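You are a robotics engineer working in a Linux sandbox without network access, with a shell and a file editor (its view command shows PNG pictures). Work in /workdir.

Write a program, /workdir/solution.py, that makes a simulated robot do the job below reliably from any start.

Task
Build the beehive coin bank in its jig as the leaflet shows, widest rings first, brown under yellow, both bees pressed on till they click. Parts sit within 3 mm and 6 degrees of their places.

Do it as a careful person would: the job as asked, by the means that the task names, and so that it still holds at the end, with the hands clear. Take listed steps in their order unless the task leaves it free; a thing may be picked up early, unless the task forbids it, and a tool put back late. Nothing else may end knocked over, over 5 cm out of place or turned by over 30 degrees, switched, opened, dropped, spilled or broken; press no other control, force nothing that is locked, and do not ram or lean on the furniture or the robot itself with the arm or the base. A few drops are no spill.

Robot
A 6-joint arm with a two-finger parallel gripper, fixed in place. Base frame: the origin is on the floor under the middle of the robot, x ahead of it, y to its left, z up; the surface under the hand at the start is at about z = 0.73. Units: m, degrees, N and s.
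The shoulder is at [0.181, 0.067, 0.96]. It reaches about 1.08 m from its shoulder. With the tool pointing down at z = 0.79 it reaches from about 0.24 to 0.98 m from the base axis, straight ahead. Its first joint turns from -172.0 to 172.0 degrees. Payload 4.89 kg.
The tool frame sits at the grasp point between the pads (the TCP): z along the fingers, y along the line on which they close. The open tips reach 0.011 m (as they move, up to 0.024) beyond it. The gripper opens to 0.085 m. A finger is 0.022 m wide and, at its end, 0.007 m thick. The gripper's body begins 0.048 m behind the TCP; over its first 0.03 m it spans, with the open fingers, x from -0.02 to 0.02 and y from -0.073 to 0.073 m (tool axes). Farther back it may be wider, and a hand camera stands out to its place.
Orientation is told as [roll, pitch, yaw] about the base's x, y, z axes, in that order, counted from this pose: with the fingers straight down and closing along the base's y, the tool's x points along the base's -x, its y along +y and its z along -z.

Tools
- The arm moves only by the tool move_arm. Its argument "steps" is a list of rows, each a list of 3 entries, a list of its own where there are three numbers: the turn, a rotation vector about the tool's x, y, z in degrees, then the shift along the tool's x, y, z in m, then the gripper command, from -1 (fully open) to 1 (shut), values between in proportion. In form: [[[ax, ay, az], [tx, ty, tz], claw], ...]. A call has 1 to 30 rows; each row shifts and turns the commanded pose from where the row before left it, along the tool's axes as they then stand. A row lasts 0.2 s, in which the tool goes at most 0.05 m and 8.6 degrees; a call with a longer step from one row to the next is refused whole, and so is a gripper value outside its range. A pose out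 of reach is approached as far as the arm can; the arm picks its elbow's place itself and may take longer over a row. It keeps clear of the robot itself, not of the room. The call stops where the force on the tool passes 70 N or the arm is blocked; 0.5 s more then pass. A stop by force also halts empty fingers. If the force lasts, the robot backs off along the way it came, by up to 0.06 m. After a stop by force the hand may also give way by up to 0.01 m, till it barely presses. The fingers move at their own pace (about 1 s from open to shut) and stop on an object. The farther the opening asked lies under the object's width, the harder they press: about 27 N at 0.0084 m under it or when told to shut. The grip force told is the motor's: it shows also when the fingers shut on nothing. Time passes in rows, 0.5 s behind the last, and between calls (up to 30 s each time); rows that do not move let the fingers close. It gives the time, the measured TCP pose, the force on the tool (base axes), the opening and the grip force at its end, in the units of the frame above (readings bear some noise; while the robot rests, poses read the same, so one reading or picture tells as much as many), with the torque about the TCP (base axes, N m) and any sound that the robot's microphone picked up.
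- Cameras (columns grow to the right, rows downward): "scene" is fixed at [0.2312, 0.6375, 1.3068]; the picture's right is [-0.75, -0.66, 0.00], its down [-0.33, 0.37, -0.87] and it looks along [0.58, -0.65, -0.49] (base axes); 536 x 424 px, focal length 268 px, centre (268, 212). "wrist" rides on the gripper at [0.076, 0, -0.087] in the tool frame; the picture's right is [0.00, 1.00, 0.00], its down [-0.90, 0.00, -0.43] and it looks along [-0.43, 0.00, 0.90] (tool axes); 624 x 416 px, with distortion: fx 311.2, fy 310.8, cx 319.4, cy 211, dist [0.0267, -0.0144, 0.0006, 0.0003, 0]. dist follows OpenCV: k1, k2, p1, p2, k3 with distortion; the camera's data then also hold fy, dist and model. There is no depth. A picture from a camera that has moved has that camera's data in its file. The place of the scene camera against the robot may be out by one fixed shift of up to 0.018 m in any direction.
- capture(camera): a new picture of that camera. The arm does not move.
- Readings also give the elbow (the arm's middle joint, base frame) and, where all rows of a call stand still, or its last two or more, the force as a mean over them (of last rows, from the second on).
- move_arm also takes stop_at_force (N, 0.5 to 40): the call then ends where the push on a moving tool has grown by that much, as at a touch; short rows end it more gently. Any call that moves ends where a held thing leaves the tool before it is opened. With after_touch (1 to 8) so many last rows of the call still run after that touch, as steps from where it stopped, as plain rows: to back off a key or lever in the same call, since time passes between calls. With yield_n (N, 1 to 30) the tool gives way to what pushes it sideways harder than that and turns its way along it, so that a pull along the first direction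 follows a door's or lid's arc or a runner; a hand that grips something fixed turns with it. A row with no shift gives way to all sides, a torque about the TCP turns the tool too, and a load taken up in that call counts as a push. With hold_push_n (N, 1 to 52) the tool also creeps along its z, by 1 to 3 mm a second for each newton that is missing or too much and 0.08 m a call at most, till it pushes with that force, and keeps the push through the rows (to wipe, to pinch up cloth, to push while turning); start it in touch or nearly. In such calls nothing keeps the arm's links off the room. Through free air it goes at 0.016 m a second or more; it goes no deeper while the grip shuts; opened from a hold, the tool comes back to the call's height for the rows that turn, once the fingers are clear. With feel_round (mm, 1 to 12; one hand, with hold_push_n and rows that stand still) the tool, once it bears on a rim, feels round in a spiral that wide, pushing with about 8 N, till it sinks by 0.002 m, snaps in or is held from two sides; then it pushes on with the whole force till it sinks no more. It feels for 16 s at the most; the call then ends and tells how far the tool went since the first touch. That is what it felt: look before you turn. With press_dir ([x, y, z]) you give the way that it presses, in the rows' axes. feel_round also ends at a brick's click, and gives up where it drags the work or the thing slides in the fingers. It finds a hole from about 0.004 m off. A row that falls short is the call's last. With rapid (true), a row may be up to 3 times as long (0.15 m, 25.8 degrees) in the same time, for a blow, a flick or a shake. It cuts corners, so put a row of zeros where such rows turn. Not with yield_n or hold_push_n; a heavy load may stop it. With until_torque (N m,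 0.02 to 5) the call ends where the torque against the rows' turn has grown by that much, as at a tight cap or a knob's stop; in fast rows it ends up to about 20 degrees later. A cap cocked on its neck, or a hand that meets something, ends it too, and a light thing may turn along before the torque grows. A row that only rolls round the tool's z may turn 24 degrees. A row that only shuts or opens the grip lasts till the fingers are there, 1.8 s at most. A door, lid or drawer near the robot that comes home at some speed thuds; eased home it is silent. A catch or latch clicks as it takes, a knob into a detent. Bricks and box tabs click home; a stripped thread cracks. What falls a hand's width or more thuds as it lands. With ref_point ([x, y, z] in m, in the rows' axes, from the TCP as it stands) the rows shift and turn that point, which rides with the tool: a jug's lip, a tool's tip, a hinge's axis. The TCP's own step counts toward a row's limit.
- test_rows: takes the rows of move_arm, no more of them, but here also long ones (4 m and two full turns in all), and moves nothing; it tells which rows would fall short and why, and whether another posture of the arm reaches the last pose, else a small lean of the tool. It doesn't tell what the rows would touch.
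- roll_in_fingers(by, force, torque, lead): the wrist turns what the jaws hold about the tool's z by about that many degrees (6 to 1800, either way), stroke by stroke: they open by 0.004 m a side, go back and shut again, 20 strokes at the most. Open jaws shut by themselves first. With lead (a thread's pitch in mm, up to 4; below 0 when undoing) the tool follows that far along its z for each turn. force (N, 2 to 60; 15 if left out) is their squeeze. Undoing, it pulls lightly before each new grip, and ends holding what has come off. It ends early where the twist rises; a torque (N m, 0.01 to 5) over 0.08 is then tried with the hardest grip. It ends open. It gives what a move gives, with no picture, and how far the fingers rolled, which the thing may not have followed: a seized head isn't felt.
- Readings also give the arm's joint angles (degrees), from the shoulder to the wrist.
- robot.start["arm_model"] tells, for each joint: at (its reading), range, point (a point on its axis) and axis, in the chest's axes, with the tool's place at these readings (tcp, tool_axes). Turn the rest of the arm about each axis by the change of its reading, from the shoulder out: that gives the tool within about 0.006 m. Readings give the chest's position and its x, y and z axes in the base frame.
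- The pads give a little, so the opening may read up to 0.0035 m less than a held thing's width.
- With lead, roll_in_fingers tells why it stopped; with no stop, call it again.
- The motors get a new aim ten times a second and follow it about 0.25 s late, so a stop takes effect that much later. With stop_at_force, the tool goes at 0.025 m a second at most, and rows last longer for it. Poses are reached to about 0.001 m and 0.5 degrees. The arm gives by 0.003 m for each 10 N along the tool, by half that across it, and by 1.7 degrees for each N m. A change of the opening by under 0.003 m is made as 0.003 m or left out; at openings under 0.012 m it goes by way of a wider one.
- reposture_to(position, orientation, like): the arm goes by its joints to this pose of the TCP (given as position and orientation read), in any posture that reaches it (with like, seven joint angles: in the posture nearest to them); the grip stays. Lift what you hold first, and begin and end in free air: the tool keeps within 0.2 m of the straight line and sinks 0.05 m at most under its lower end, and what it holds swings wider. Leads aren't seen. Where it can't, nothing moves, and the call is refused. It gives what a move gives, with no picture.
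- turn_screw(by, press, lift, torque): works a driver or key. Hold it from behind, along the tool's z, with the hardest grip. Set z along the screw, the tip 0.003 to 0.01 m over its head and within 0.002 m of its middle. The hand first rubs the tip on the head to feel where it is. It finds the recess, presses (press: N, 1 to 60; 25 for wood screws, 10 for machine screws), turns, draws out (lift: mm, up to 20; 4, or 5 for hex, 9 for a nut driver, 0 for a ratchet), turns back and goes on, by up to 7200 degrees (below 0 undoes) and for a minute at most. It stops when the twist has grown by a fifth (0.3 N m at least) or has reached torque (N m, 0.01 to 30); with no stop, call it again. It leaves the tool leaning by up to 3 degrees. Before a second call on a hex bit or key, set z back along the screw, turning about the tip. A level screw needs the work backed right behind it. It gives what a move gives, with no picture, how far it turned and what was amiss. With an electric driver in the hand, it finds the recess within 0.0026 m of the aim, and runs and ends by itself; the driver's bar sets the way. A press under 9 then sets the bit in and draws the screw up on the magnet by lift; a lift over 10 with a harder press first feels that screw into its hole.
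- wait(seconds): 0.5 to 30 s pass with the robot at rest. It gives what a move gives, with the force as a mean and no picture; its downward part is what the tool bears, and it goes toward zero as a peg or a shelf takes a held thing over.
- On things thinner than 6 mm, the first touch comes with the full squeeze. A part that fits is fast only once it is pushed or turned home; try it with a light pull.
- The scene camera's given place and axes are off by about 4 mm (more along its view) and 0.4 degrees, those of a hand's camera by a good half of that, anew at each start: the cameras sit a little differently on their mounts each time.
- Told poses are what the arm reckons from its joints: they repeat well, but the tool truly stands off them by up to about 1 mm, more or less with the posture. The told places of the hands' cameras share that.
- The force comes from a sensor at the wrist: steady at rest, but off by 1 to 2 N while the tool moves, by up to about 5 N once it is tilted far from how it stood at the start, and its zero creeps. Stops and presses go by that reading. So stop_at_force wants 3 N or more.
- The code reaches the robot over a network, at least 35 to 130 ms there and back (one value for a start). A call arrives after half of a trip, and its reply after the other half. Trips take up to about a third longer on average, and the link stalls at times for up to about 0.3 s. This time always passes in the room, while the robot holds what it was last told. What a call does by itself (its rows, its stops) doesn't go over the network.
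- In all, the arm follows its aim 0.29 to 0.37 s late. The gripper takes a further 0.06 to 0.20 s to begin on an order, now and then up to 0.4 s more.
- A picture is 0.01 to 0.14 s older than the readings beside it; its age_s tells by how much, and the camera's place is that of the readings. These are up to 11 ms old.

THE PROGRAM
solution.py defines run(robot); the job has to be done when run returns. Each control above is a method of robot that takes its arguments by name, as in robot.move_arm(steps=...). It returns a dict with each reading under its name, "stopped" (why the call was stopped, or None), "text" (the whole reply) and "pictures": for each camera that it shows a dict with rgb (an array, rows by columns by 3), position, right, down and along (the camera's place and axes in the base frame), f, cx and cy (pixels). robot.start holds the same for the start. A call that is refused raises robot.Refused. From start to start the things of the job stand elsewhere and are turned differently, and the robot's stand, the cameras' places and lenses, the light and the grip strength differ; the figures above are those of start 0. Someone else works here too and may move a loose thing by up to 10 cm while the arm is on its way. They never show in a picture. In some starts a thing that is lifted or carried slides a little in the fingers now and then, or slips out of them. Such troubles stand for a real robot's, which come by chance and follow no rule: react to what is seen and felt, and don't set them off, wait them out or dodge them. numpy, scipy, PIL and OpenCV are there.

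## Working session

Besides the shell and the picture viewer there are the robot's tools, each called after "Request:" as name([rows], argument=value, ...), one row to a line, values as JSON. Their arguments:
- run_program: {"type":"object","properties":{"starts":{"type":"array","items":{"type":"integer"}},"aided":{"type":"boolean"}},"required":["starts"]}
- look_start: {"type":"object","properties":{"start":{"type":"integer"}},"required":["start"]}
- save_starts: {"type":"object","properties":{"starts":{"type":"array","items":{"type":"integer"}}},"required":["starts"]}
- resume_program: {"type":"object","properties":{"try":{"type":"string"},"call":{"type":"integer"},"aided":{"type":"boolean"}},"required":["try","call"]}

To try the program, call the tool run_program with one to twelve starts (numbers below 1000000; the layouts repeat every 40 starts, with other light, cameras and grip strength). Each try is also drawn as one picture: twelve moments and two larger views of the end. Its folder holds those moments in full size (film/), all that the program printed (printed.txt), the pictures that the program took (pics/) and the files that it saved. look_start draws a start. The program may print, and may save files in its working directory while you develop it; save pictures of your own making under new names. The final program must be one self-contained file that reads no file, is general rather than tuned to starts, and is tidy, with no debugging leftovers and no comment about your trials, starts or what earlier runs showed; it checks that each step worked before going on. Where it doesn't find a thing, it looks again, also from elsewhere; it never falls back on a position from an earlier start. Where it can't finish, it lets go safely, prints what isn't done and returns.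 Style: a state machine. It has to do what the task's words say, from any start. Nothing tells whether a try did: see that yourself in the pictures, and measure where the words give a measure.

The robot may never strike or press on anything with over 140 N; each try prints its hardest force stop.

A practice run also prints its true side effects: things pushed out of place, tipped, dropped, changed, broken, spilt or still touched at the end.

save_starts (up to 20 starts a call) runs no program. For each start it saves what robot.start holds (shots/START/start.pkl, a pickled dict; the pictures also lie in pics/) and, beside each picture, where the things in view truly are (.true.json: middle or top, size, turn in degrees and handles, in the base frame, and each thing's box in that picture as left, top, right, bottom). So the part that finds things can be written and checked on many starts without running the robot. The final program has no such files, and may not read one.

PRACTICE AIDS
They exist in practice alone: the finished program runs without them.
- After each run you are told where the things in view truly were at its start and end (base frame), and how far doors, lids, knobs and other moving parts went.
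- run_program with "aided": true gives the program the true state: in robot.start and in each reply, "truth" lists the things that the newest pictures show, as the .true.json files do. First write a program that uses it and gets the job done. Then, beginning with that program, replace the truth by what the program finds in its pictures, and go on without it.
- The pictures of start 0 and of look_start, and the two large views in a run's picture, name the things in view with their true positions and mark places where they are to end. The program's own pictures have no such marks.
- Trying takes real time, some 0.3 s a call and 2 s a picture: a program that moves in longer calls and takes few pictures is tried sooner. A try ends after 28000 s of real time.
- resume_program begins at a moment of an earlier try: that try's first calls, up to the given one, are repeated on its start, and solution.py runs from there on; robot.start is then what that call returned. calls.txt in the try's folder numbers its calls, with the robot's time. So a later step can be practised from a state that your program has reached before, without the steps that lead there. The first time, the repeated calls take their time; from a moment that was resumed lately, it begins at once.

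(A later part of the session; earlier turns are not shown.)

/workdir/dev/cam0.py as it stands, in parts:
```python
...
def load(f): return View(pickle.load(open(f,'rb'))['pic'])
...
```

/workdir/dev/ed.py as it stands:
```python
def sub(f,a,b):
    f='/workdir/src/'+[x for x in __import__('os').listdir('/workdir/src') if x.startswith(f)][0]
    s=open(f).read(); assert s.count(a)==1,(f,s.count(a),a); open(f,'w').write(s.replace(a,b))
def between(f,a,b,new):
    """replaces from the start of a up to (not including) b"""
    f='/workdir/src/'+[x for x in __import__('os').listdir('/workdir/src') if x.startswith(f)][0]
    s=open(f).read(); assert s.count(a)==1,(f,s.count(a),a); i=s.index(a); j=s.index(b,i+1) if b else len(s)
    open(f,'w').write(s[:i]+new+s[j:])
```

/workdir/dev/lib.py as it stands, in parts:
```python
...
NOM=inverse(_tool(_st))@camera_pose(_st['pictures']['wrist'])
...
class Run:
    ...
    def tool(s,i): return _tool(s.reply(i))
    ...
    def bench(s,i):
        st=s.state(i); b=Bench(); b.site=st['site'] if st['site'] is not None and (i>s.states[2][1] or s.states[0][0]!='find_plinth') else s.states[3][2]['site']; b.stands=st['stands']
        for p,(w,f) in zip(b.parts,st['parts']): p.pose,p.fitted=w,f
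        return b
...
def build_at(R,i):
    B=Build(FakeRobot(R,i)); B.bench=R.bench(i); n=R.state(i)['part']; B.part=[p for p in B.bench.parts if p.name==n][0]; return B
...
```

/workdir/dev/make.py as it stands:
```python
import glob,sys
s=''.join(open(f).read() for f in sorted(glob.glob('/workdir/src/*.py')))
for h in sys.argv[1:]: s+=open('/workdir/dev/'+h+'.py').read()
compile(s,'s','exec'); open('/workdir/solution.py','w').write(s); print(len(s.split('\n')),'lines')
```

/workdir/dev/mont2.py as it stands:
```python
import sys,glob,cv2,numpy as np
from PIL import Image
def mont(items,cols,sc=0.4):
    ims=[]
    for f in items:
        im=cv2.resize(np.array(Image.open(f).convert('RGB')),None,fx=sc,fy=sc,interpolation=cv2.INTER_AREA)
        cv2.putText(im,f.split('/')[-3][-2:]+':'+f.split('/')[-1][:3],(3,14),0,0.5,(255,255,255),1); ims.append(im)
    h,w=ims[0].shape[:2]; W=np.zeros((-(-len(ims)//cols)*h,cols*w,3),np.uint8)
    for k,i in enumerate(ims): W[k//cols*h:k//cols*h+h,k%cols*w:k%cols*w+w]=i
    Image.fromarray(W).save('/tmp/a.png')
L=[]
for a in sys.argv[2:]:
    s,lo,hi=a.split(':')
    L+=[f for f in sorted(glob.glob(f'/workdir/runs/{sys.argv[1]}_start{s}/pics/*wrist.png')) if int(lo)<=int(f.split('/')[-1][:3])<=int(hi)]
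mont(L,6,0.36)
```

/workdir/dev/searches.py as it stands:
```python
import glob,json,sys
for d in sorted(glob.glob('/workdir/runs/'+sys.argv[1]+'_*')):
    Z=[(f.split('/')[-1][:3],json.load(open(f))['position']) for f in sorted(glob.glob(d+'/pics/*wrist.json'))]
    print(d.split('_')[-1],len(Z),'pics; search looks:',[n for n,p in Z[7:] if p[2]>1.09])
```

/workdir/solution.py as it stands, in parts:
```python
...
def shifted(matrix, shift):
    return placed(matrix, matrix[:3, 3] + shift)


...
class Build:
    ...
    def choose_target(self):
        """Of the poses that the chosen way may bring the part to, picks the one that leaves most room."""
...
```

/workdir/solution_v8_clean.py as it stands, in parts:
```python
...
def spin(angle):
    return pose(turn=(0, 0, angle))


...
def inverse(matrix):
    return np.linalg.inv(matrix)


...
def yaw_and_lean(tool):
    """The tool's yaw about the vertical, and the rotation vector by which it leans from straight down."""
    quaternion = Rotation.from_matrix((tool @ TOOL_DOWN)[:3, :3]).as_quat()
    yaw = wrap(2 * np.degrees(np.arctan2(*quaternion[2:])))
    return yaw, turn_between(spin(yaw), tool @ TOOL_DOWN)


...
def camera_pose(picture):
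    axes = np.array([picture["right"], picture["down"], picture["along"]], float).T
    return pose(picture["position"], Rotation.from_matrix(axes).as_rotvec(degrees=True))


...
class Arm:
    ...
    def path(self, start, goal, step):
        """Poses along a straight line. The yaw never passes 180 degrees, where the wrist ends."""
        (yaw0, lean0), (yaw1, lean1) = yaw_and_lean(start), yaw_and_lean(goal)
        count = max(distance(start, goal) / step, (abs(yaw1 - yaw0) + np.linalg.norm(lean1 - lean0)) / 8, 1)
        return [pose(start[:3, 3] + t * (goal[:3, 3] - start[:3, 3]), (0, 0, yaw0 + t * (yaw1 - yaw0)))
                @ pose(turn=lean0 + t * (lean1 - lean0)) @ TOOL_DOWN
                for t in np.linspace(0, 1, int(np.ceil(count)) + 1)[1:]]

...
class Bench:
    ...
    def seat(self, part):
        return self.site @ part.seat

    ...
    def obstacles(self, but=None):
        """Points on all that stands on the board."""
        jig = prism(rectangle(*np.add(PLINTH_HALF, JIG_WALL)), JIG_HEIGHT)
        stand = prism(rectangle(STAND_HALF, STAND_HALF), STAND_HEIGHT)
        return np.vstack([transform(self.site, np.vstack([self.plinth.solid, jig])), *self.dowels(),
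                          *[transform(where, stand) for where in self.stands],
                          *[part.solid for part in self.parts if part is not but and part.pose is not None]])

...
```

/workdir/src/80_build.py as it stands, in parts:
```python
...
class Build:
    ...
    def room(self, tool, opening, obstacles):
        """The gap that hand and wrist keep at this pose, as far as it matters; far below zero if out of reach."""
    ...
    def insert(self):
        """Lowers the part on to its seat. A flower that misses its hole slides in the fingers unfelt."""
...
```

Request:
run_program(starts=[92,93,94,95,96,97,98,99,100,101,102,103])

```text
start 92: the program ran to its end; ended at 389 s after 245 calls; force stops 0; side effects: none; picture: runs/046_start92/film.png
truly, at the start (base frame, m): widest brown ring middle [0.785, -0.233, 0.756], turned -90.0 degrees; widest yellow ring middle [0.785, 0.333, 0.756], turned -90.0 degrees; wide brown ring middle [0.848, 0.222, 0.756], turned -90.0 degrees; wide yellow ring middle [0.848, -0.122, 0.756], turned -90.0 degrees; narrow brown ring middle [0.7, -0.122, 0.756], turned -90.0 degrees; narrow yellow ring middle [0.7, 0.222, 0.756], turned -90.0 degrees; narrowest brown ring middle [0.64, 0.333, 0.756], turned -90.0 degrees; narrowest yellow ring middle [0.64, -0.233, 0.756], turned -90.0 degrees; slotted hive roof middle [0.622, 0.05, 0.756], turned -90.0 degrees; pink card flower middle [0.855, 0.005, 0.776], turned -90.0 degrees; blue card flower middle [0.855, 0.095, 0.776], turned -90.0 degrees; bee cap middle [0.622, 0.132, 0.763], turned -90.0 degrees; bee cap middle [0.622, -0.032, 0.763], turned -90.0 degrees; hive plinth middle [0.74, 0.05, 0.82], turned -90.0 degrees; beehive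 board middle [0.74, 0.05, 0.747], turned -90.0 degrees
truly, at the end (base frame, m): widest brown ring middle [0.741, 0.049, 0.774], turned -90.0 degrees; widest yellow ring middle [0.741, 0.05, 0.786], turned -90.0 degrees; wide brown ring middle [0.74, 0.05, 0.798], turned -90.0 degrees; wide yellow ring middle [0.74, 0.05, 0.81], turned -90.0 degrees; narrow brown ring middle [0.741, 0.05, 0.822], turned -90.0 degrees; narrow yellow ring middle [0.74, 0.05, 0.834], turned -90.0 degrees; narrowest brown ring middle [0.741, 0.051, 0.846], turned -90.0 degrees; narrowest yellow ring middle [0.74, 0.05, 0.858], turned -90.0 degrees; slotted hive roof middle [0.741, 0.051, 0.87], turned -90.0 degrees; pink card flower middle [0.704, 0.118, 0.782], turned 90.0 degrees; blue card flower middle [0.704, -0.019, 0.782], turned -90.0 degrees; bee cap middle [0.74, 0.072, 0.891], turned -90.0 degrees; bee cap middle [0.74, 0.028, 0.891], turned -90.0 degrees; hive plinth middle [0.74, 0.05, 0.82], turned -90.0 degrees; beehive board middle [0.74, 0.05, 0.747], turned -90.0 degrees
The beehive is built.

start 93: the program ran to its end; ended at 394 s after 234 calls; force stops 0; side effects: none; picture: runs/046_start93/film.png
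truly, at the start (base frame, m): widest brown ring middle [0.735, -0.233, 0.756], turned -90.0 degrees; widest yellow ring middle [0.735, 0.333, 0.756], turned -90.0 degrees; wide brown ring middle [0.798, 0.222, 0.756], turned -90.0 degrees; wide yellow ring middle [0.798, -0.122, 0.756], turned -90.0 degrees; narrow brown ring middle [0.65, -0.122, 0.756], turned -90.0 degrees; narrow yellow ring middle [0.65, 0.222, 0.756], turned -90.0 degrees; narrowest brown ring middle [0.59, 0.333, 0.756], turned -90.0 degrees; narrowest yellow ring middle [0.59, -0.233, 0.756], turned -90.0 degrees; slotted hive roof middle [0.572, 0.05, 0.756], turned -90.0 degrees; pink card flower middle [0.805, 0.005, 0.776], turned -90.0 degrees; blue card flower middle [0.805, 0.095, 0.776], turned -90.0 degrees; bee cap middle [0.572, 0.132, 0.763], turned -90.0 degrees; bee cap middle [0.572, -0.032, 0.763], turned -90.0 degrees; hive plinth middle [0.69, 0.05, 0.82], turned -90.0 degrees; beehive board middle [0.69, 0.05, 0.747], turned -90.0 degrees
truly, at the end (base frame, m): widest brown ring middle [0.689, 0.049, 0.774], turned -90.0 degrees; widest yellow ring middle [0.689, 0.05, 0.786], turned -90.0 degrees; wide brown ring middle [0.69, 0.05, 0.798], turned -90.0 degrees; wide yellow ring middle [0.69, 0.05, 0.81], turned -90.0 degrees; narrow brown ring middle [0.69, 0.05, 0.822], turned -90.0 degrees; narrow yellow ring middle [0.69, 0.05, 0.834], turned -90.0 degrees; narrowest brown ring middle [0.689, 0.049, 0.846], turned -90.0 degrees; narrowest yellow ring middle [0.69, 0.049, 0.858], turned -90.0 degrees; slotted hive roof middle [0.69, 0.049, 0.87], turned -90.0 degrees; pink card flower middle [0.653, 0.118, 0.782], turned -90.0 degrees; blue card flower middle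 [0.654, -0.019, 0.782], turned -90.0 degrees; bee cap middle [0.689, 0.072, 0.891], turned -90.0 degrees; bee cap middle [0.69, 0.028, 0.891], turned -90.0 degrees; hive plinth middle [0.689, 0.05, 0.82], turned -90.0 degrees; beehive board middle [0.69, 0.05, 0.747], turned -90.0 degrees
The beehive is built.

start 94: the program ran to its end; ended at 372 s after 234 calls; force stops 0; side effects: none; picture: runs/046_start94/film.png
truly, at the start (base frame, m): widest brown ring middle [0.735, -0.283, 0.756], turned -90.0 degrees; widest yellow ring middle [0.735, 0.283, 0.756], turned -90.0 degrees; wide brown ring middle [0.798, 0.172, 0.756], turned -90.0 degrees; wide yellow ring middle [0.798, -0.172, 0.756], turned -90.0 degrees; narrow brown ring middle [0.65, -0.172, 0.756], turned -90.0 degrees; narrow yellow ring middle [0.65, 0.172, 0.756], turned -90.0 degrees; narrowest brown ring middle [0.59, 0.283, 0.756], turned -90.0 degrees; narrowest yellow ring middle [0.59, -0.283, 0.756], turned -90.0 degrees; slotted hive roof middle [0.572, 0.0, 0.756], turned -90.0 degrees; pink card flower middle [0.805, -0.045, 0.776], turned -90.0 degrees; blue card flower middle [0.805, 0.045, 0.776], turned -90.0 degrees; bee cap middle [0.572, 0.082, 0.763], turned -90.0 degrees; bee cap middle [0.572, -0.082, 0.763], turned -90.0 degrees
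truly, at the end (base frame, m): widest brown ring middle [0.69, -0.001, 0.774], turned -90.0 degrees; widest yellow ring middle [0.691, 0.0, 0.786], turned -90.0 degrees; wide brown ring middle [0.69, -0.001, 0.798], turned -90.0 degrees; wide yellow ring middle [0.691, 0.0, 0.81], turned -91.0 degrees; narrow brown ring middle [0.691, 0.0, 0.822], turned -91.0 degrees; narrow yellow ring middle [0.69, 0.0, 0.834], turned -90.0 degrees; narrowest brown ring middle [0.69, -0.001, 0.846], turned -90.0 degrees; narrowest yellow ring middle [0.691, 0.0, 0.858], turned -90.0 degrees; slotted hive roof middle [0.691, 0.0, 0.87], turned -90.0 degrees; pink card flower middle [0.655, 0.068, 0.782], turned -90.0 degrees; blue card flower middle [0.654, -0.068, 0.782], turned -91.0 degrees; bee cap middle [0.69, -0.022, 0.891], turned -91.0 degrees; bee cap middle [0.69, 0.022, 0.891], turned -90.0 degrees; hive plinth middle [0.69, 0.0, 0.82], turned -90.0 degrees; beehive board middle [0.69, 0.0, 0.747], turned -90.0 degrees
The beehive is built.

start 95: the program ran to its end; ended at 384 s after 235 calls; force stops 0; side effects: none; picture: runs/046_start95/film.png
truly, at the start (base frame, m): widest brown ring middle [0.735, -0.233, 0.756], turned -90.0 degrees; widest yellow ring middle [0.735, 0.333, 0.756], turned -90.0 degrees; wide brown ring middle [0.798, 0.222, 0.756], turned -90.0 degrees; wide yellow ring middle [0.798, -0.122, 0.756], turned -90.0 degrees; narrow brown ring middle [0.65, -0.122, 0.756], turned -90.0 degrees; narrow yellow ring middle [0.65, 0.222, 0.756], turned -90.0 degrees; narrowest brown ring middle [0.59, 0.333, 0.756], turned -90.0 degrees; narrowest yellow ring middle [0.59, -0.233, 0.756], turned -90.0 degrees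; slotted hive roof middle [0.572, 0.05, 0.756], turned -90.0 degrees; pink card flower middle [0.805, 0.005, 0.776], turned -90.0 degrees; blue card flower middle [0.805, 0.095, 0.776], turned -90.0 degrees; bee cap middle [0.572, 0.132, 0.763], turned -90.0 degrees; bee cap middle [0.572, -0.032, 0.763], turned -90.0 degrees; hive plinth middle [0.69, 0.05, 0.82], turned -90.0 degrees; beehive board middle [0.69, 0.05, 0.747], turned -90.0 degrees
truly, at the end (base frame, m): widest brown ring middle [0.691, 0.049, 0.774], turned -90.0 degrees; widest yellow ring middle [0.691, 0.049, 0.786], turned -90.0 degrees; wide brown ring middle [0.69, 0.049, 0.798], turned -90.0 degrees; wide yellow ring middle [0.69, 0.05, 0.81], turned -90.0 degrees; narrow brown ring middle [0.691, 0.049, 0.822], turned -90.0 degrees; narrow yellow ring middle [0.69, 0.049, 0.834], turned -90.0 degrees; narrowest brown ring middle [0.69, 0.049, 0.846], turned -90.0 degrees; narrowest yellow ring middle [0.691, 0.049, 0.858], turned -90.0 degrees; slotted hive roof middle [0.69, 0.049, 0.87], turned -90.0 degrees; pink card flower middle [0.654, 0.117, 0.782], turned -91.0 degrees; blue card flower middle [0.654, -0.018, 0.782], turned 90.0 degrees; bee cap middle [0.69, 0.072, 0.891], turned -90.0 degrees; bee cap middle [0.69, 0.028, 0.891], turned -90.0 degrees; hive plinth middle [0.69, 0.05, 0.82], turned -90.0 degrees; beehive board middle [0.69, 0.05, 0.747], turned -90.0 degrees
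The beehive is built.

start 96: the program ran to its end; ended at 372 s after 235 calls; force stops 0; side effects: none; picture: runs/046_start96/film.png
truly, at the start (base frame, m): widest brown ring middle [0.885, -0.233, 0.756], turned -90.0 degrees; widest yellow ring middle [0.885, 0.333, 0.756], turned -90.0 degrees; wide brown ring middle [0.948, 0.222, 0.756], turned -90.0 degrees; wide yellow ring middle [0.948, -0.122, 0.756], turned -90.0 degrees; narrow brown ring middle [0.8, -0.122, 0.756], turned -90.0 degrees; narrow yellow ring middle [0.8, 0.222, 0.756], turned -90.0 degrees; narrowest brown ring middle [0.74, 0.333, 0.756], turned -90.0 degrees; narrowest yellow ring middle [0.74, -0.233, 0.756], turned -90.0 degrees; slotted hive roof middle [0.722, 0.05, 0.756], turned -90.0 degrees; pink card flower middle [0.955, 0.005, 0.776], turned -90.0 degrees; blue card flower middle [0.955, 0.095, 0.776], turned -90.0 degrees; bee cap middle [0.722, 0.132, 0.763], turned -90.0 degrees; bee cap middle [0.722, -0.032, 0.763], turned -90.0 degrees
truly, at the end (base frame, m): widest brown ring middle [0.839, 0.049, 0.774], turned -90.0 degrees; widest yellow ring middle [0.84, 0.049, 0.786], turned -90.0 degrees; wide brown ring middle [0.84, 0.049, 0.798], turned -90.0 degrees; wide yellow ring middle [0.84, 0.049, 0.81], turned -90.0 degrees; narrow brown ring middle [0.84, 0.049, 0.822], turned -90.0 degrees; narrow yellow ring middle [0.839, 0.049, 0.834], turned -90.0 degrees; narrowest brown ring middle [0.839, 0.049, 0.846], turned -90.0 degrees; narrowest yellow ring middle [0.84, 0.049, 0.858], turned -90.0 degrees; slotted hive roof middle [0.839, 0.049, 0.87], turned -90.0 degrees; pink card flower middle [0.804, 0.118, 0.782],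 turned -90.0 degrees; blue card flower middle [0.803, -0.019, 0.782], turned -90.0 degrees; bee cap middle [0.84, 0.071, 0.891], turned -90.0 degrees; bee cap middle [0.84, 0.027, 0.891], turned -90.0 degrees; hive plinth middle [0.84, 0.049, 0.82], turned -90.0 degrees; beehive board middle [0.84, 0.05, 0.747], turned -90.0 degrees
The beehive is built.

start 97: the program ran to its end; ended at 376 s after 233 calls; force stops 0; side effects: none; picture: runs/046_start97/film.png
truly, at the start (base frame, m): widest brown ring middle [0.785, -0.233, 0.756], turned -90.0 degrees; widest yellow ring middle [0.785, 0.333, 0.756], turned -90.0 degrees; wide brown ring middle [0.848, 0.222, 0.756], turned -90.0 degrees; wide yellow ring middle [0.848, -0.122, 0.756], turned -90.0 degrees; narrow brown ring middle [0.7, -0.122, 0.756], turned -90.0 degrees; narrow yellow ring middle [0.7, 0.222, 0.756], turned -90.0 degrees; narrowest brown ring middle [0.64, 0.333, 0.756], turned -90.0 degrees; narrowest yellow ring middle [0.64, -0.233, 0.756], turned -90.0 degrees; slotted hive roof middle [0.622, 0.05, 0.756], turned -90.0 degrees; pink card flower middle [0.855, 0.005, 0.776], turned -90.0 degrees; blue card flower middle [0.855, 0.095, 0.776], turned -90.0 degrees; bee cap middle [0.622, 0.132, 0.763], turned -90.0 degrees; bee cap middle [0.622, -0.032, 0.763], turned -90.0 degrees
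truly, at the end (base frame, m): widest brown ring middle [0.74, 0.05, 0.774], turned -90.0 degrees; widest yellow ring middle [0.74, 0.05, 0.786], turned -90.0 degrees; wide brown ring middle [0.74, 0.049, 0.798], turned -90.0 degrees; wide yellow ring middle [0.74, 0.049, 0.81], turned -90.0 degrees; narrow brown ring middle [0.74, 0.05, 0.822], turned -90.0 degrees; narrow yellow ring middle [0.74, 0.049, 0.834], turned -90.0 degrees; narrowest brown ring middle [0.74, 0.05, 0.846], turned -90.0 degrees; narrowest yellow ring middle [0.74, 0.049, 0.858], turned -90.0 degrees; slotted hive roof middle [0.74, 0.05, 0.87], turned -90.0 degrees; pink card flower middle [0.704, 0.118, 0.782], turned -91.0 degrees; blue card flower middle [0.704, -0.018, 0.782], turned -90.0 degrees; bee cap middle [0.74, 0.072, 0.891], turned -90.0 degrees; bee cap middle [0.74, 0.028, 0.891], turned -90.0 degrees; hive plinth middle [0.74, 0.05, 0.82], turned -90.0 degrees; beehive board middle [0.74, 0.05, 0.747], turned -90.0 degrees
The beehive is built.

start 98: the program ran to its end; ended at 401 s after 240 calls; force stops 0; side effects: none; picture: runs/046_start98/film.png
truly, at the start (base frame, m): widest brown ring middle [0.835, -0.283, 0.756], turned -90.0 degrees; widest yellow ring middle [0.835, 0.283, 0.756], turned -90.0 degrees; wide brown ring middle [0.898, 0.172, 0.756], turned -90.0 degrees; wide yellow ring middle [0.898, -0.172, 0.756], turned -90.0 degrees; narrow brown ring middle [0.75, -0.172, 0.756], turned -90.0 degrees; narrow yellow ring middle [0.75, 0.172, 0.756], turned -90.0 degrees; narrowest brown ring middle [0.69, 0.283, 0.756], turned -90.0 degrees; narrowest yellow ring middle [0.69, -0.283, 0.756], turned -90.0 degrees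; slotted hive roof middle [0.672, 0.0, 0.756], turned -90.0 degrees; pink card flower middle [0.905, -0.045, 0.776], turned -90.0 degrees; blue card flower middle [0.905, 0.045, 0.776], turned -90.0 degrees; bee cap middle [0.672, 0.082, 0.763], turned -90.0 degrees; bee cap middle [0.672, -0.082, 0.763], turned -90.0 degrees
truly, at the end (base frame, m): widest brown ring middle [0.79, -0.001, 0.774], turned -90.0 degrees; widest yellow ring middle [0.791, -0.001, 0.786], turned -90.0 degrees; wide brown ring middle [0.791, 0.0, 0.798], turned -90.0 degrees; wide yellow ring middle [0.791, 0.0, 0.81], turned -90.0 degrees; narrow brown ring middle [0.791, -0.001, 0.822], turned -90.0 degrees; narrow yellow ring middle [0.791, -0.001, 0.834], turned -90.0 degrees; narrowest brown ring middle [0.79, 0.0, 0.846], turned -90.0 degrees; narrowest yellow ring middle [0.79, 0.0, 0.858], turned -90.0 degrees; slotted hive roof middle [0.791, 0.0, 0.87], turned -90.0 degrees; pink card flower middle [0.755, 0.067, 0.782], turned -91.0 degrees; blue card flower middle [0.755, -0.069, 0.782], turned -89.0 degrees; bee cap middle [0.791, 0.022, 0.891], turned -90.0 degrees; bee cap middle [0.791, -0.022, 0.891], turned -90.0 degrees; hive plinth middle [0.791, 0.0, 0.82], turned -90.0 degrees; beehive board middle [0.79, 0.0, 0.747], turned -90.0 degrees
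The beehive is built.

start 99: the program ran to its end; ended at 379 s after 232 calls; force stops 0; side effects: none; picture: runs/046_start99/film.png
truly, at the start (base frame, m): widest brown ring middle [0.835, -0.283, 0.756], turned -90.0 degrees; widest yellow ring middle [0.835, 0.283, 0.756], turned -90.0 degrees; wide brown ring middle [0.898, 0.172, 0.756], turned -90.0 degrees; wide yellow ring middle [0.898, -0.172, 0.756], turned -90.0 degrees; narrow brown ring middle [0.75, -0.172, 0.756], turned -90.0 degrees; narrow yellow ring middle [0.75, 0.172, 0.756], turned -90.0 degrees; narrowest brown ring middle [0.69, 0.283, 0.756], turned -90.0 degrees; narrowest yellow ring middle [0.69, -0.283, 0.756], turned -90.0 degrees; slotted hive roof middle [0.672, 0.0, 0.756], turned -90.0 degrees; pink card flower middle [0.905, -0.045, 0.776], turned -90.0 degrees; blue card flower middle [0.905, 0.045, 0.776], turned -90.0 degrees; bee cap middle [0.672, 0.082, 0.763], turned -90.0 degrees; bee cap middle [0.672, -0.082, 0.763], turned -90.0 degrees
truly, at the end (base frame, m): widest brown ring middle [0.79, 0.001, 0.774], turned -90.0 degrees; widest yellow ring middle [0.79, 0.001, 0.786], turned -90.0 degrees; wide brown ring middle [0.79, 0.001, 0.798], turned -90.0 degrees; wide yellow ring middle [0.79, 0.0, 0.81], turned -90.0 degrees; narrow brown ring middle [0.789, 0.0, 0.822], turned -90.0 degrees; narrow yellow ring middle [0.789, 0.001, 0.834], turned -90.0 degrees; narrowest brown ring middle [0.79, 0.0, 0.846], turned -90.0 degrees; narrowest yellow ring middle [0.79, 0.001, 0.858], turned -90.0 degrees; slotted hive roof middle [0.79, 0.001, 0.87], turned -90.0 degrees; pink card flower middle [0.753, 0.068, 0.782], turned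 -90.0 degrees; blue card flower middle [0.754, -0.068, 0.782], turned -89.0 degrees; bee cap middle [0.79, 0.022, 0.891], turned -90.0 degrees; bee cap middle [0.79, -0.022, 0.891], turned -89.0 degrees; hive plinth middle [0.79, 0.0, 0.82], turned -90.0 degrees; beehive board middle [0.79, 0.0, 0.747], turned -90.0 degrees
The beehive is built.

start 100: the program ran to its end; ended at 392 s after 233 calls; force stops 0; side effects: none; picture: runs/046_start100/film.png
truly, at the start (base frame, m): widest brown ring middle [0.785, -0.333, 0.756], turned -90.0 degrees; widest yellow ring middle [0.785, 0.233, 0.756], turned -90.0 degrees; wide brown ring middle [0.848, 0.122, 0.756], turned -90.0 degrees; wide yellow ring middle [0.848, -0.222, 0.756], turned -90.0 degrees; narrow brown ring middle [0.7, -0.222, 0.756], turned -90.0 degrees; narrow yellow ring middle [0.7, 0.122, 0.756], turned -90.0 degrees; narrowest brown ring middle [0.64, 0.233, 0.756], turned -90.0 degrees; narrowest yellow ring middle [0.64, -0.333, 0.756], turned -90.0 degrees; slotted hive roof middle [0.622, -0.05, 0.756], turned -90.0 degrees; pink card flower middle [0.855, -0.095, 0.776], turned -90.0 degrees; blue card flower middle [0.855, -0.005, 0.776], turned -90.0 degrees; bee cap middle [0.622, 0.032, 0.763], turned -90.0 degrees; bee cap middle [0.622, -0.132, 0.763], turned -90.0 degrees; hive plinth middle [0.74, -0.05, 0.82], turned -90.0 degrees
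truly, at the end (base frame, m): widest brown ring middle [0.74, -0.051, 0.774], turned -90.0 degrees; widest yellow ring middle [0.74, -0.051, 0.786], turned -90.0 degrees; wide brown ring middle [0.74, -0.051, 0.798], turned -90.0 degrees; wide yellow ring middle [0.74, -0.05, 0.81], turned -90.0 degrees; narrow brown ring middle [0.74, -0.051, 0.822], turned -90.0 degrees; narrow yellow ring middle [0.739, -0.051, 0.834], turned -90.0 degrees; narrowest brown ring middle [0.74, -0.051, 0.846], turned -90.0 degrees; narrowest yellow ring middle [0.739, -0.05, 0.858], turned -90.0 degrees; slotted hive roof middle [0.74, -0.051, 0.87], turned -90.0 degrees; pink card flower middle [0.703, 0.018, 0.782], turned -91.0 degrees; blue card flower middle [0.703, -0.118, 0.782], turned -90.0 degrees; bee cap middle [0.74, -0.029, 0.891], turned -90.0 degrees; bee cap middle [0.74, -0.073, 0.891], turned -90.0 degrees; hive plinth middle [0.74, -0.051, 0.82], turned -90.0 degrees; beehive board middle [0.74, -0.05, 0.747], turned -90.0 degrees
The beehive is built.

start 101: the program ran to its end; ended at 396 s after 247 calls; force stops 0; side effects: none; picture: runs/046_start101/film.png
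truly, at the start (base frame, m): widest brown ring middle [0.785, -0.233, 0.756], turned -90.0 degrees; widest yellow ring middle [0.785, 0.333, 0.756], turned -90.0 degrees; wide brown ring middle [0.848, 0.222, 0.756], turned -90.0 degrees; wide yellow ring middle [0.848, -0.122, 0.756], turned -90.0 degrees; narrow brown ring middle [0.7, -0.122, 0.756], turned -90.0 degrees; narrow yellow ring middle [0.7, 0.222, 0.756], turned -90.0 degrees; narrowest brown ring middle [0.64, 0.333, 0.756], turned -90.0 degrees; narrowest yellow ring middle [0.64, -0.233, 0.756], turned -90.0 degrees; slotted hive roof middle [0.622, 0.05, 0.756], turned -90.0 degrees; blue card flower middle [0.855, 0.095, 0.776], turned -90.0 degrees; bee cap middle [0.622, 0.132, 0.763], turned -90.0 degrees; bee cap middle [0.622, -0.032, 0.763], turned -90.0 degrees
truly, at the end (base frame, m): widest brown ring middle [0.741, 0.05, 0.774], turned -90.0 degrees; widest yellow ring middle [0.741, 0.051, 0.786], turned -90.0 degrees; wide brown ring middle [0.741, 0.05, 0.798], turned -90.0 degrees; wide yellow ring middle [0.741, 0.051, 0.81], turned -90.0 degrees; narrow brown ring middle [0.741, 0.05, 0.822], turned -90.0 degrees; narrow yellow ring middle [0.741, 0.051, 0.834], turned -90.0 degrees; narrowest brown ring middle [0.741, 0.05, 0.846], turned -90.0 degrees; narrowest yellow ring middle [0.741, 0.05, 0.858], turned -90.0 degrees; slotted hive roof middle [0.741, 0.05, 0.87], turned -90.0 degrees; pink card flower middle [0.705, 0.119, 0.782], turned -90.0 degrees; blue card flower middle [0.705, -0.018, 0.782], turned -90.0 degrees; bee cap middle [0.74, 0.072, 0.891], turned -90.0 degrees; bee cap middle [0.74, 0.028, 0.891], turned -89.0 degrees; hive plinth middle [0.74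, 0.05, 0.82], turned -90.0 degrees; beehive board middle [0.74, 0.05, 0.747], turned -90.0 degrees
The beehive is built.

start 102: the program ran to its end; ended at 381 s after 232 calls; force stops 0; side effects: none; picture: runs/046_start102/film.png
truly, at the start (base frame, m): widest brown ring middle [0.785, -0.233, 0.756], turned -90.0 degrees; widest yellow ring middle [0.785, 0.333, 0.756], turned -90.0 degrees; wide brown ring middle [0.848, 0.222, 0.756], turned -90.0 degrees; wide yellow ring middle [0.848, -0.122, 0.756], turned -90.0 degrees; narrow brown ring middle [0.7, -0.122, 0.756], turned -90.0 degrees; narrow yellow ring middle [0.7, 0.222, 0.756], turned -90.0 degrees; narrowest brown ring middle [0.64, 0.333, 0.756], turned -90.0 degrees; narrowest yellow ring middle [0.64, -0.233, 0.756], turned -90.0 degrees; slotted hive roof middle [0.622, 0.05, 0.756], turned -90.0 degrees; pink card flower middle [0.855, 0.005, 0.776], turned -90.0 degrees; blue card flower middle [0.855, 0.095, 0.776], turned -90.0 degrees; bee cap middle [0.622, 0.132, 0.763], turned -90.0 degrees; bee cap middle [0.622, -0.032, 0.763], turned -90.0 degrees; hive plinth middle [0.74, 0.05, 0.82], turned -90.0 degrees; beehive board middle [0.74, 0.05, 0.747], turned -90.0 degrees
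truly, at the end (base frame, m): widest brown ring middle [0.741, 0.049, 0.774], turned -90.0 degrees; widest yellow ring middle [0.741, 0.049, 0.786], turned -90.0 degrees; wide brown ring middle [0.74, 0.05, 0.798], turned -90.0 degrees; wide yellow ring middle [0.741, 0.049, 0.81], turned -90.0 degrees; narrow brown ring middle [0.74, 0.049, 0.822], turned -90.0 degrees; narrow yellow ring middle [0.741, 0.049, 0.834], turned -90.0 degrees; narrowest brown ring middle [0.74, 0.049, 0.846], turned -90.0 degrees; narrowest yellow ring middle [0.74, 0.049, 0.858], turned -90.0 degrees; slotted hive roof middle [0.739, 0.049, 0.87], turned -90.0 degrees; pink card flower middle [0.705, 0.117, 0.782], turned -90.0 degrees; blue card flower middle [0.704, -0.019, 0.782], turned -90.0 degrees; bee cap middle [0.74, 0.072, 0.891], turned -90.0 degrees; bee cap middle [0.74, 0.028, 0.891], turned -90.0 degrees; hive plinth middle [0.74, 0.05, 0.82], turned -90.0 degrees; beehive board middle [0.74, 0.05, 0.747], turned -90.0 degrees
The beehive is built.

start 103: the program ran to its end; ended at 389 s after 237 calls; force stops 0; side effects: none; picture: runs/046_start103/film.png
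truly, at the start (base frame, m): widest brown ring middle [0.835, -0.283, 0.756], turned -90.0 degrees; widest yellow ring middle [0.835, 0.283, 0.756], turned -90.0 degrees; wide brown ring middle [0.898, 0.172, 0.756], turned -90.0 degrees; wide yellow ring middle [0.898, -0.172, 0.756], turned -90.0 degrees; narrow brown ring middle [0.75, -0.172, 0.756], turned -90.0 degrees; narrow yellow ring middle [0.75, 0.172, 0.756], turned -90.0 degrees; narrowest brown ring middle [0.69, 0.283, 0.756], turned -90.0 degrees; narrowest yellow ring middle [0.69, -0.283, 0.756], turned -90.0 degrees; slotted hive roof middle [0.672, 0.0, 0.756], turned -90.0 degrees; pink card flower middle [0.905, -0.045, 0.776], turned -90.0 degrees; blue card flower middle [0.905, 0.045, 0.776], turned -90.0 degrees; bee cap middle [0.672, 0.082, 0.763], turned -90.0 degrees; bee cap middle [0.672, -0.082, 0.763], turned -90.0 degrees
truly, at the end (base frame, m): widest brown ring middle [0.79, -0.001, 0.774], turned -90.0 degrees; widest yellow ring middle [0.79, -0.001, 0.786], turned -90.0 degrees; wide brown ring middle [0.79, -0.001, 0.798], turned -90.0 degrees; wide yellow ring middle [0.79, -0.001, 0.81], turned -90.0 degrees; narrow brown ring middle [0.79, -0.001, 0.822], turned -90.0 degrees; narrow yellow ring middle [0.79, -0.001, 0.834], turned -90.0 degrees; narrowest brown ring middle [0.79, -0.001, 0.846], turned -90.0 degrees; narrowest yellow ring middle [0.79, -0.001, 0.858], turned -90.0 degrees; slotted hive roof middle [0.79, -0.001, 0.87], turned -90.0 degrees; pink card flower middle [0.754, 0.068, 0.782], turned -90.0 degrees; blue card flower middle [0.754, -0.068, 0.782], turned -90.0 degrees; bee cap middle [0.79, 0.022, 0.891], turned -90.0 degrees; bee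 cap middle [0.79, -0.022, 0.891], turned -91.0 degrees; hive plinth middle [0.79, 0.0, 0.82], turned -90.0 degrees; beehive board middle [0.79, 0.0, 0.747], turned -90.0 degrees
The beehive is built.
```

```bash
cd /workdir; python3 dev/searches.py 046; cat > /tmp/t.py <<'E'
import sys; sys.path.insert(0,'/workdir/dev')
from lib import *
for s in (92,95):
    print(s)
    for f in sorted(glob.glob(f'/workdir/runs/046_start{s}/pics/*wrist.json'))[-16:]:
        j=json.load(open(f)); tool=camera_pose(j)@inverse(NOM); print(' ',f.split('/')[-1][:3],np.round(tool[:3,3]*1000).astype(int).tolist(),round(yaw_and_lean(tool)[0]),end=';')
    print()
E
python3 /tmp/t.py
```

```text
start100 61 pics; search looks: []
start101 64 pics; search looks: []
start102 61 pics; search looks: []
start103 62 pics; search looks: []
start92 64 pics; search looks: []
start93 61 pics; search looks: []
start94 61 pics; search looks: []
start95 61 pics; search looks: []
start96 61 pics; search looks: []
start97 61 pics; search looks: []
start98 60 pics; search looks: []
start99 61 pics; search looks: []
92
  218 [740, 30, 937] 90;  221 [621, 134, 837] 89;  224 [623, 135, 777] 90;  227 [740, 74, 929] 90;  235 [740, 74, 938] 90;  238 [854, 5, 869] -90;  242 [854, 5, 810] -90;  247 [704, 121, 840] 90;  250 [704, 120, 820] 90;  257 [704, 120, 924] 90;  260 [856, 96, 870] 90;  263 [855, 96, 810] 89;  269 [704, -16, 841] 90;  272 [704, -18, 823] 90;  278 [704, -18, 924] 90;  280 [700, 52, 960] 90;
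95
  207 [692, 27, 938] 90;  210 [573, 132, 837] 89;  213 [573, 132, 777] 89;  216 [692, 71, 928] 90;  224 [692, 71, 938] 90;  227 [805, 3, 868] -90;  231 [805, 4, 809] -90;  235 [655, 117, 839] -90;  238 [655, 116, 820] -90;  245 [655, 116, 924] -90;  248 [807, 94, 870] 90;  251 [807, 96, 809] 89;  258 [654, -20, 839] -90;  261 [656, -21, 820] -91;  267 [655, -21, 924] -90;  270 [652, 49, 958] 90;
```

```bash
cd /workdir && cat > /tmp/t.py <<'E'
import sys; sys.path.insert(0,'/workdir/dev')
from lib import *
for s in range(64,76):
    R=Run(f'/workdir/runs/040_start{s}'); out=[]
    for pn in ('pink flower','blue flower'):
        n,i,st=[x for x in R.states if x[0]=='carry' and x[2]['part']==pn][0]
        B=build_at(R,i); B.held=st['held']; ob=B.bench.obstacles(but=B.part); seat=B.bench.seat(B.part)
        r={round(yaw_and_lean(seat@spin(t)@inverse(B.held))[0]):round(1000*B.room(seat@spin(t)@inverse(B.held),0.0268,ob),1) for t in range(0,360,60)}
        out.append(f"{pn[:4]} {round(yaw_and_lean(R.tool(i))[0])}: "+' '.join(f'{k}:{v}' for k,v in sorted(r.items()) if abs(k)<140))
    print(s,' | '.join(out))
E
python3 /tmp/t.py
```

```text
64 pink -90: -90:0.9 -30:-3.5 30:-45.6 90:1.1 | blue 90: -90:0.9 -30:-45.3 30:-3.2 90:1.1
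65 pink -90: -90:1.6 -30:-3.3 30:-45.4 90:0.4 | blue 90: -90:1.1 -30:-45.0 30:-2.9 90:0.9
66 pink -90: -90:1.5 -30:-3.5 30:-45.6 90:0.5 | blue 90: -90:1.5 -30:-44.8 30:-2.7 90:0.5
67 pink -90: -90:0.6 -30:-3.6 30:-45.7 90:1.4 | blue 91: -90:1.1 -30:-45.5 30:-3.4 90:0.9
68 pink -90: -90:0.5 -30:-3.4 30:-45.5 90:1.5 | blue 90: -90:1.1 -30:-45.0 30:-2.9 90:0.9
69 pink -90: -90:1.0 -30:-3.5 30:-45.6 90:1.0 | blue 90: -90:0.6 -30:-44.9 30:-2.8 90:1.4
70 pink -90: -90:1.1 -30:-4.5 30:-46.6 90:0.9 | blue 90: -90:1.1 -30:-45.1 30:-3.0 90:0.9
71 pink -90: -90:0.9 -30:-3.4 30:-45.5 90:1.1 | blue 90: -90:1.1 -30:-45.7 30:-3.6 90:0.9
72 pink -90: -90:0.9 -30:-3.0 30:-45.1 90:1.1 | blue 90: -90:1.3 -30:-45.2 30:-3.1 90:0.7
73 pink -90: -90:1.0 -30:-3.5 30:-45.6 90:1.0 | blue 90: -90:1.3 -30:-44.5 30:-2.4 90:0.7
74 pink -89: -89:1.2 -29:-3.2 31:-45.3 91:0.8 | blue 91: -89:0.7 -29:-46.2 31:-4.1 91:1.3
75 pink -90: -90:0.8 -30:-3.8 30:-45.9 90:1.2 | blue 90: -90:0.7 -30:-45.0 30:-2.9 90:1.3
```

```bash
cd /workdir && python3 - <<'E'
import sys; sys.path.insert(0,'dev')
from ed import sub
sub('80', '''                off = (inverse(arm.pose) @ tool)[:3, 3]
                self.held = shifted(inverse(tool) @ part.pose, off * [1, 0, 1])
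                self.setbacks = self.misses = 0
                part.ruled_out.clear()
                self.choose_target()
''', '''                self.held, self.setbacks, self.misses = inverse(tool) @ part.pose, 0, 0
                self.choose_target()
                self.held = shifted(self.held, (inverse(arm.pose) @ tool)[:3, 3] * [1, 0, 1])
                part.ruled_out.clear()
''')
E
python3 dev/make.py && cp solution.py solution_v9_clean.py && cp -r src src_v9; grep -n "def grasp(self)" -A 24 solution.py
```

```text
1473 lines
1317:    def grasp(self):
1318-        """Brings the fingers round the part, looks whether it is still there, and closes them."""
1319-        arm, part, seat = self.arm, self.part, self.bench.seat(self.part)
1320-        in_seat = not self.way.rests and is_near(part, part.pose, seat, 0.011, 180)
1321-        if in_seat:     # it leans, so its top shows farther off than where the pads will meet it
1322-            part.pose = shifted(part.pose, (seat - part.pose)[:3, 3] / 4)
1323-        tool = self.grasp_pose(self.grip)
1324-        if self.grasp_room(self.grip, self.bench.obstacles(but=part)) < -0.009:
1325-            return self.find
1326-        arm.move(backed(tool, LOOK_BACK - 0.015))
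1327-        arm.touch(tool, 5)
1328-        if distance(arm.pose, tool) < 0.004 and (self.way.edge_on or self.lies_still()):
1329-            if self.squeeze():
1330-                self.held, self.setbacks, self.misses = inverse(tool) @ part.pose, 0, 0
1331-                self.choose_target()
1332-                self.held = shifted(self.held, (inverse(arm.pose) @ tool)[:3, 3] * [1, 0, 1])
1333-                part.ruled_out.clear()
1334-                return self.straighten if in_seat else self.carry
1335-            arm.grip(self.grip.opening)
1336-        self.grip.failures += 1
1337-        arm.move(backed(tool, LOOK_BACK))
1338-        return self.search if self.way.edge_on else self.find
1339-
1340-    def carry(self):
1341-        """Brings the part over its target."""
```

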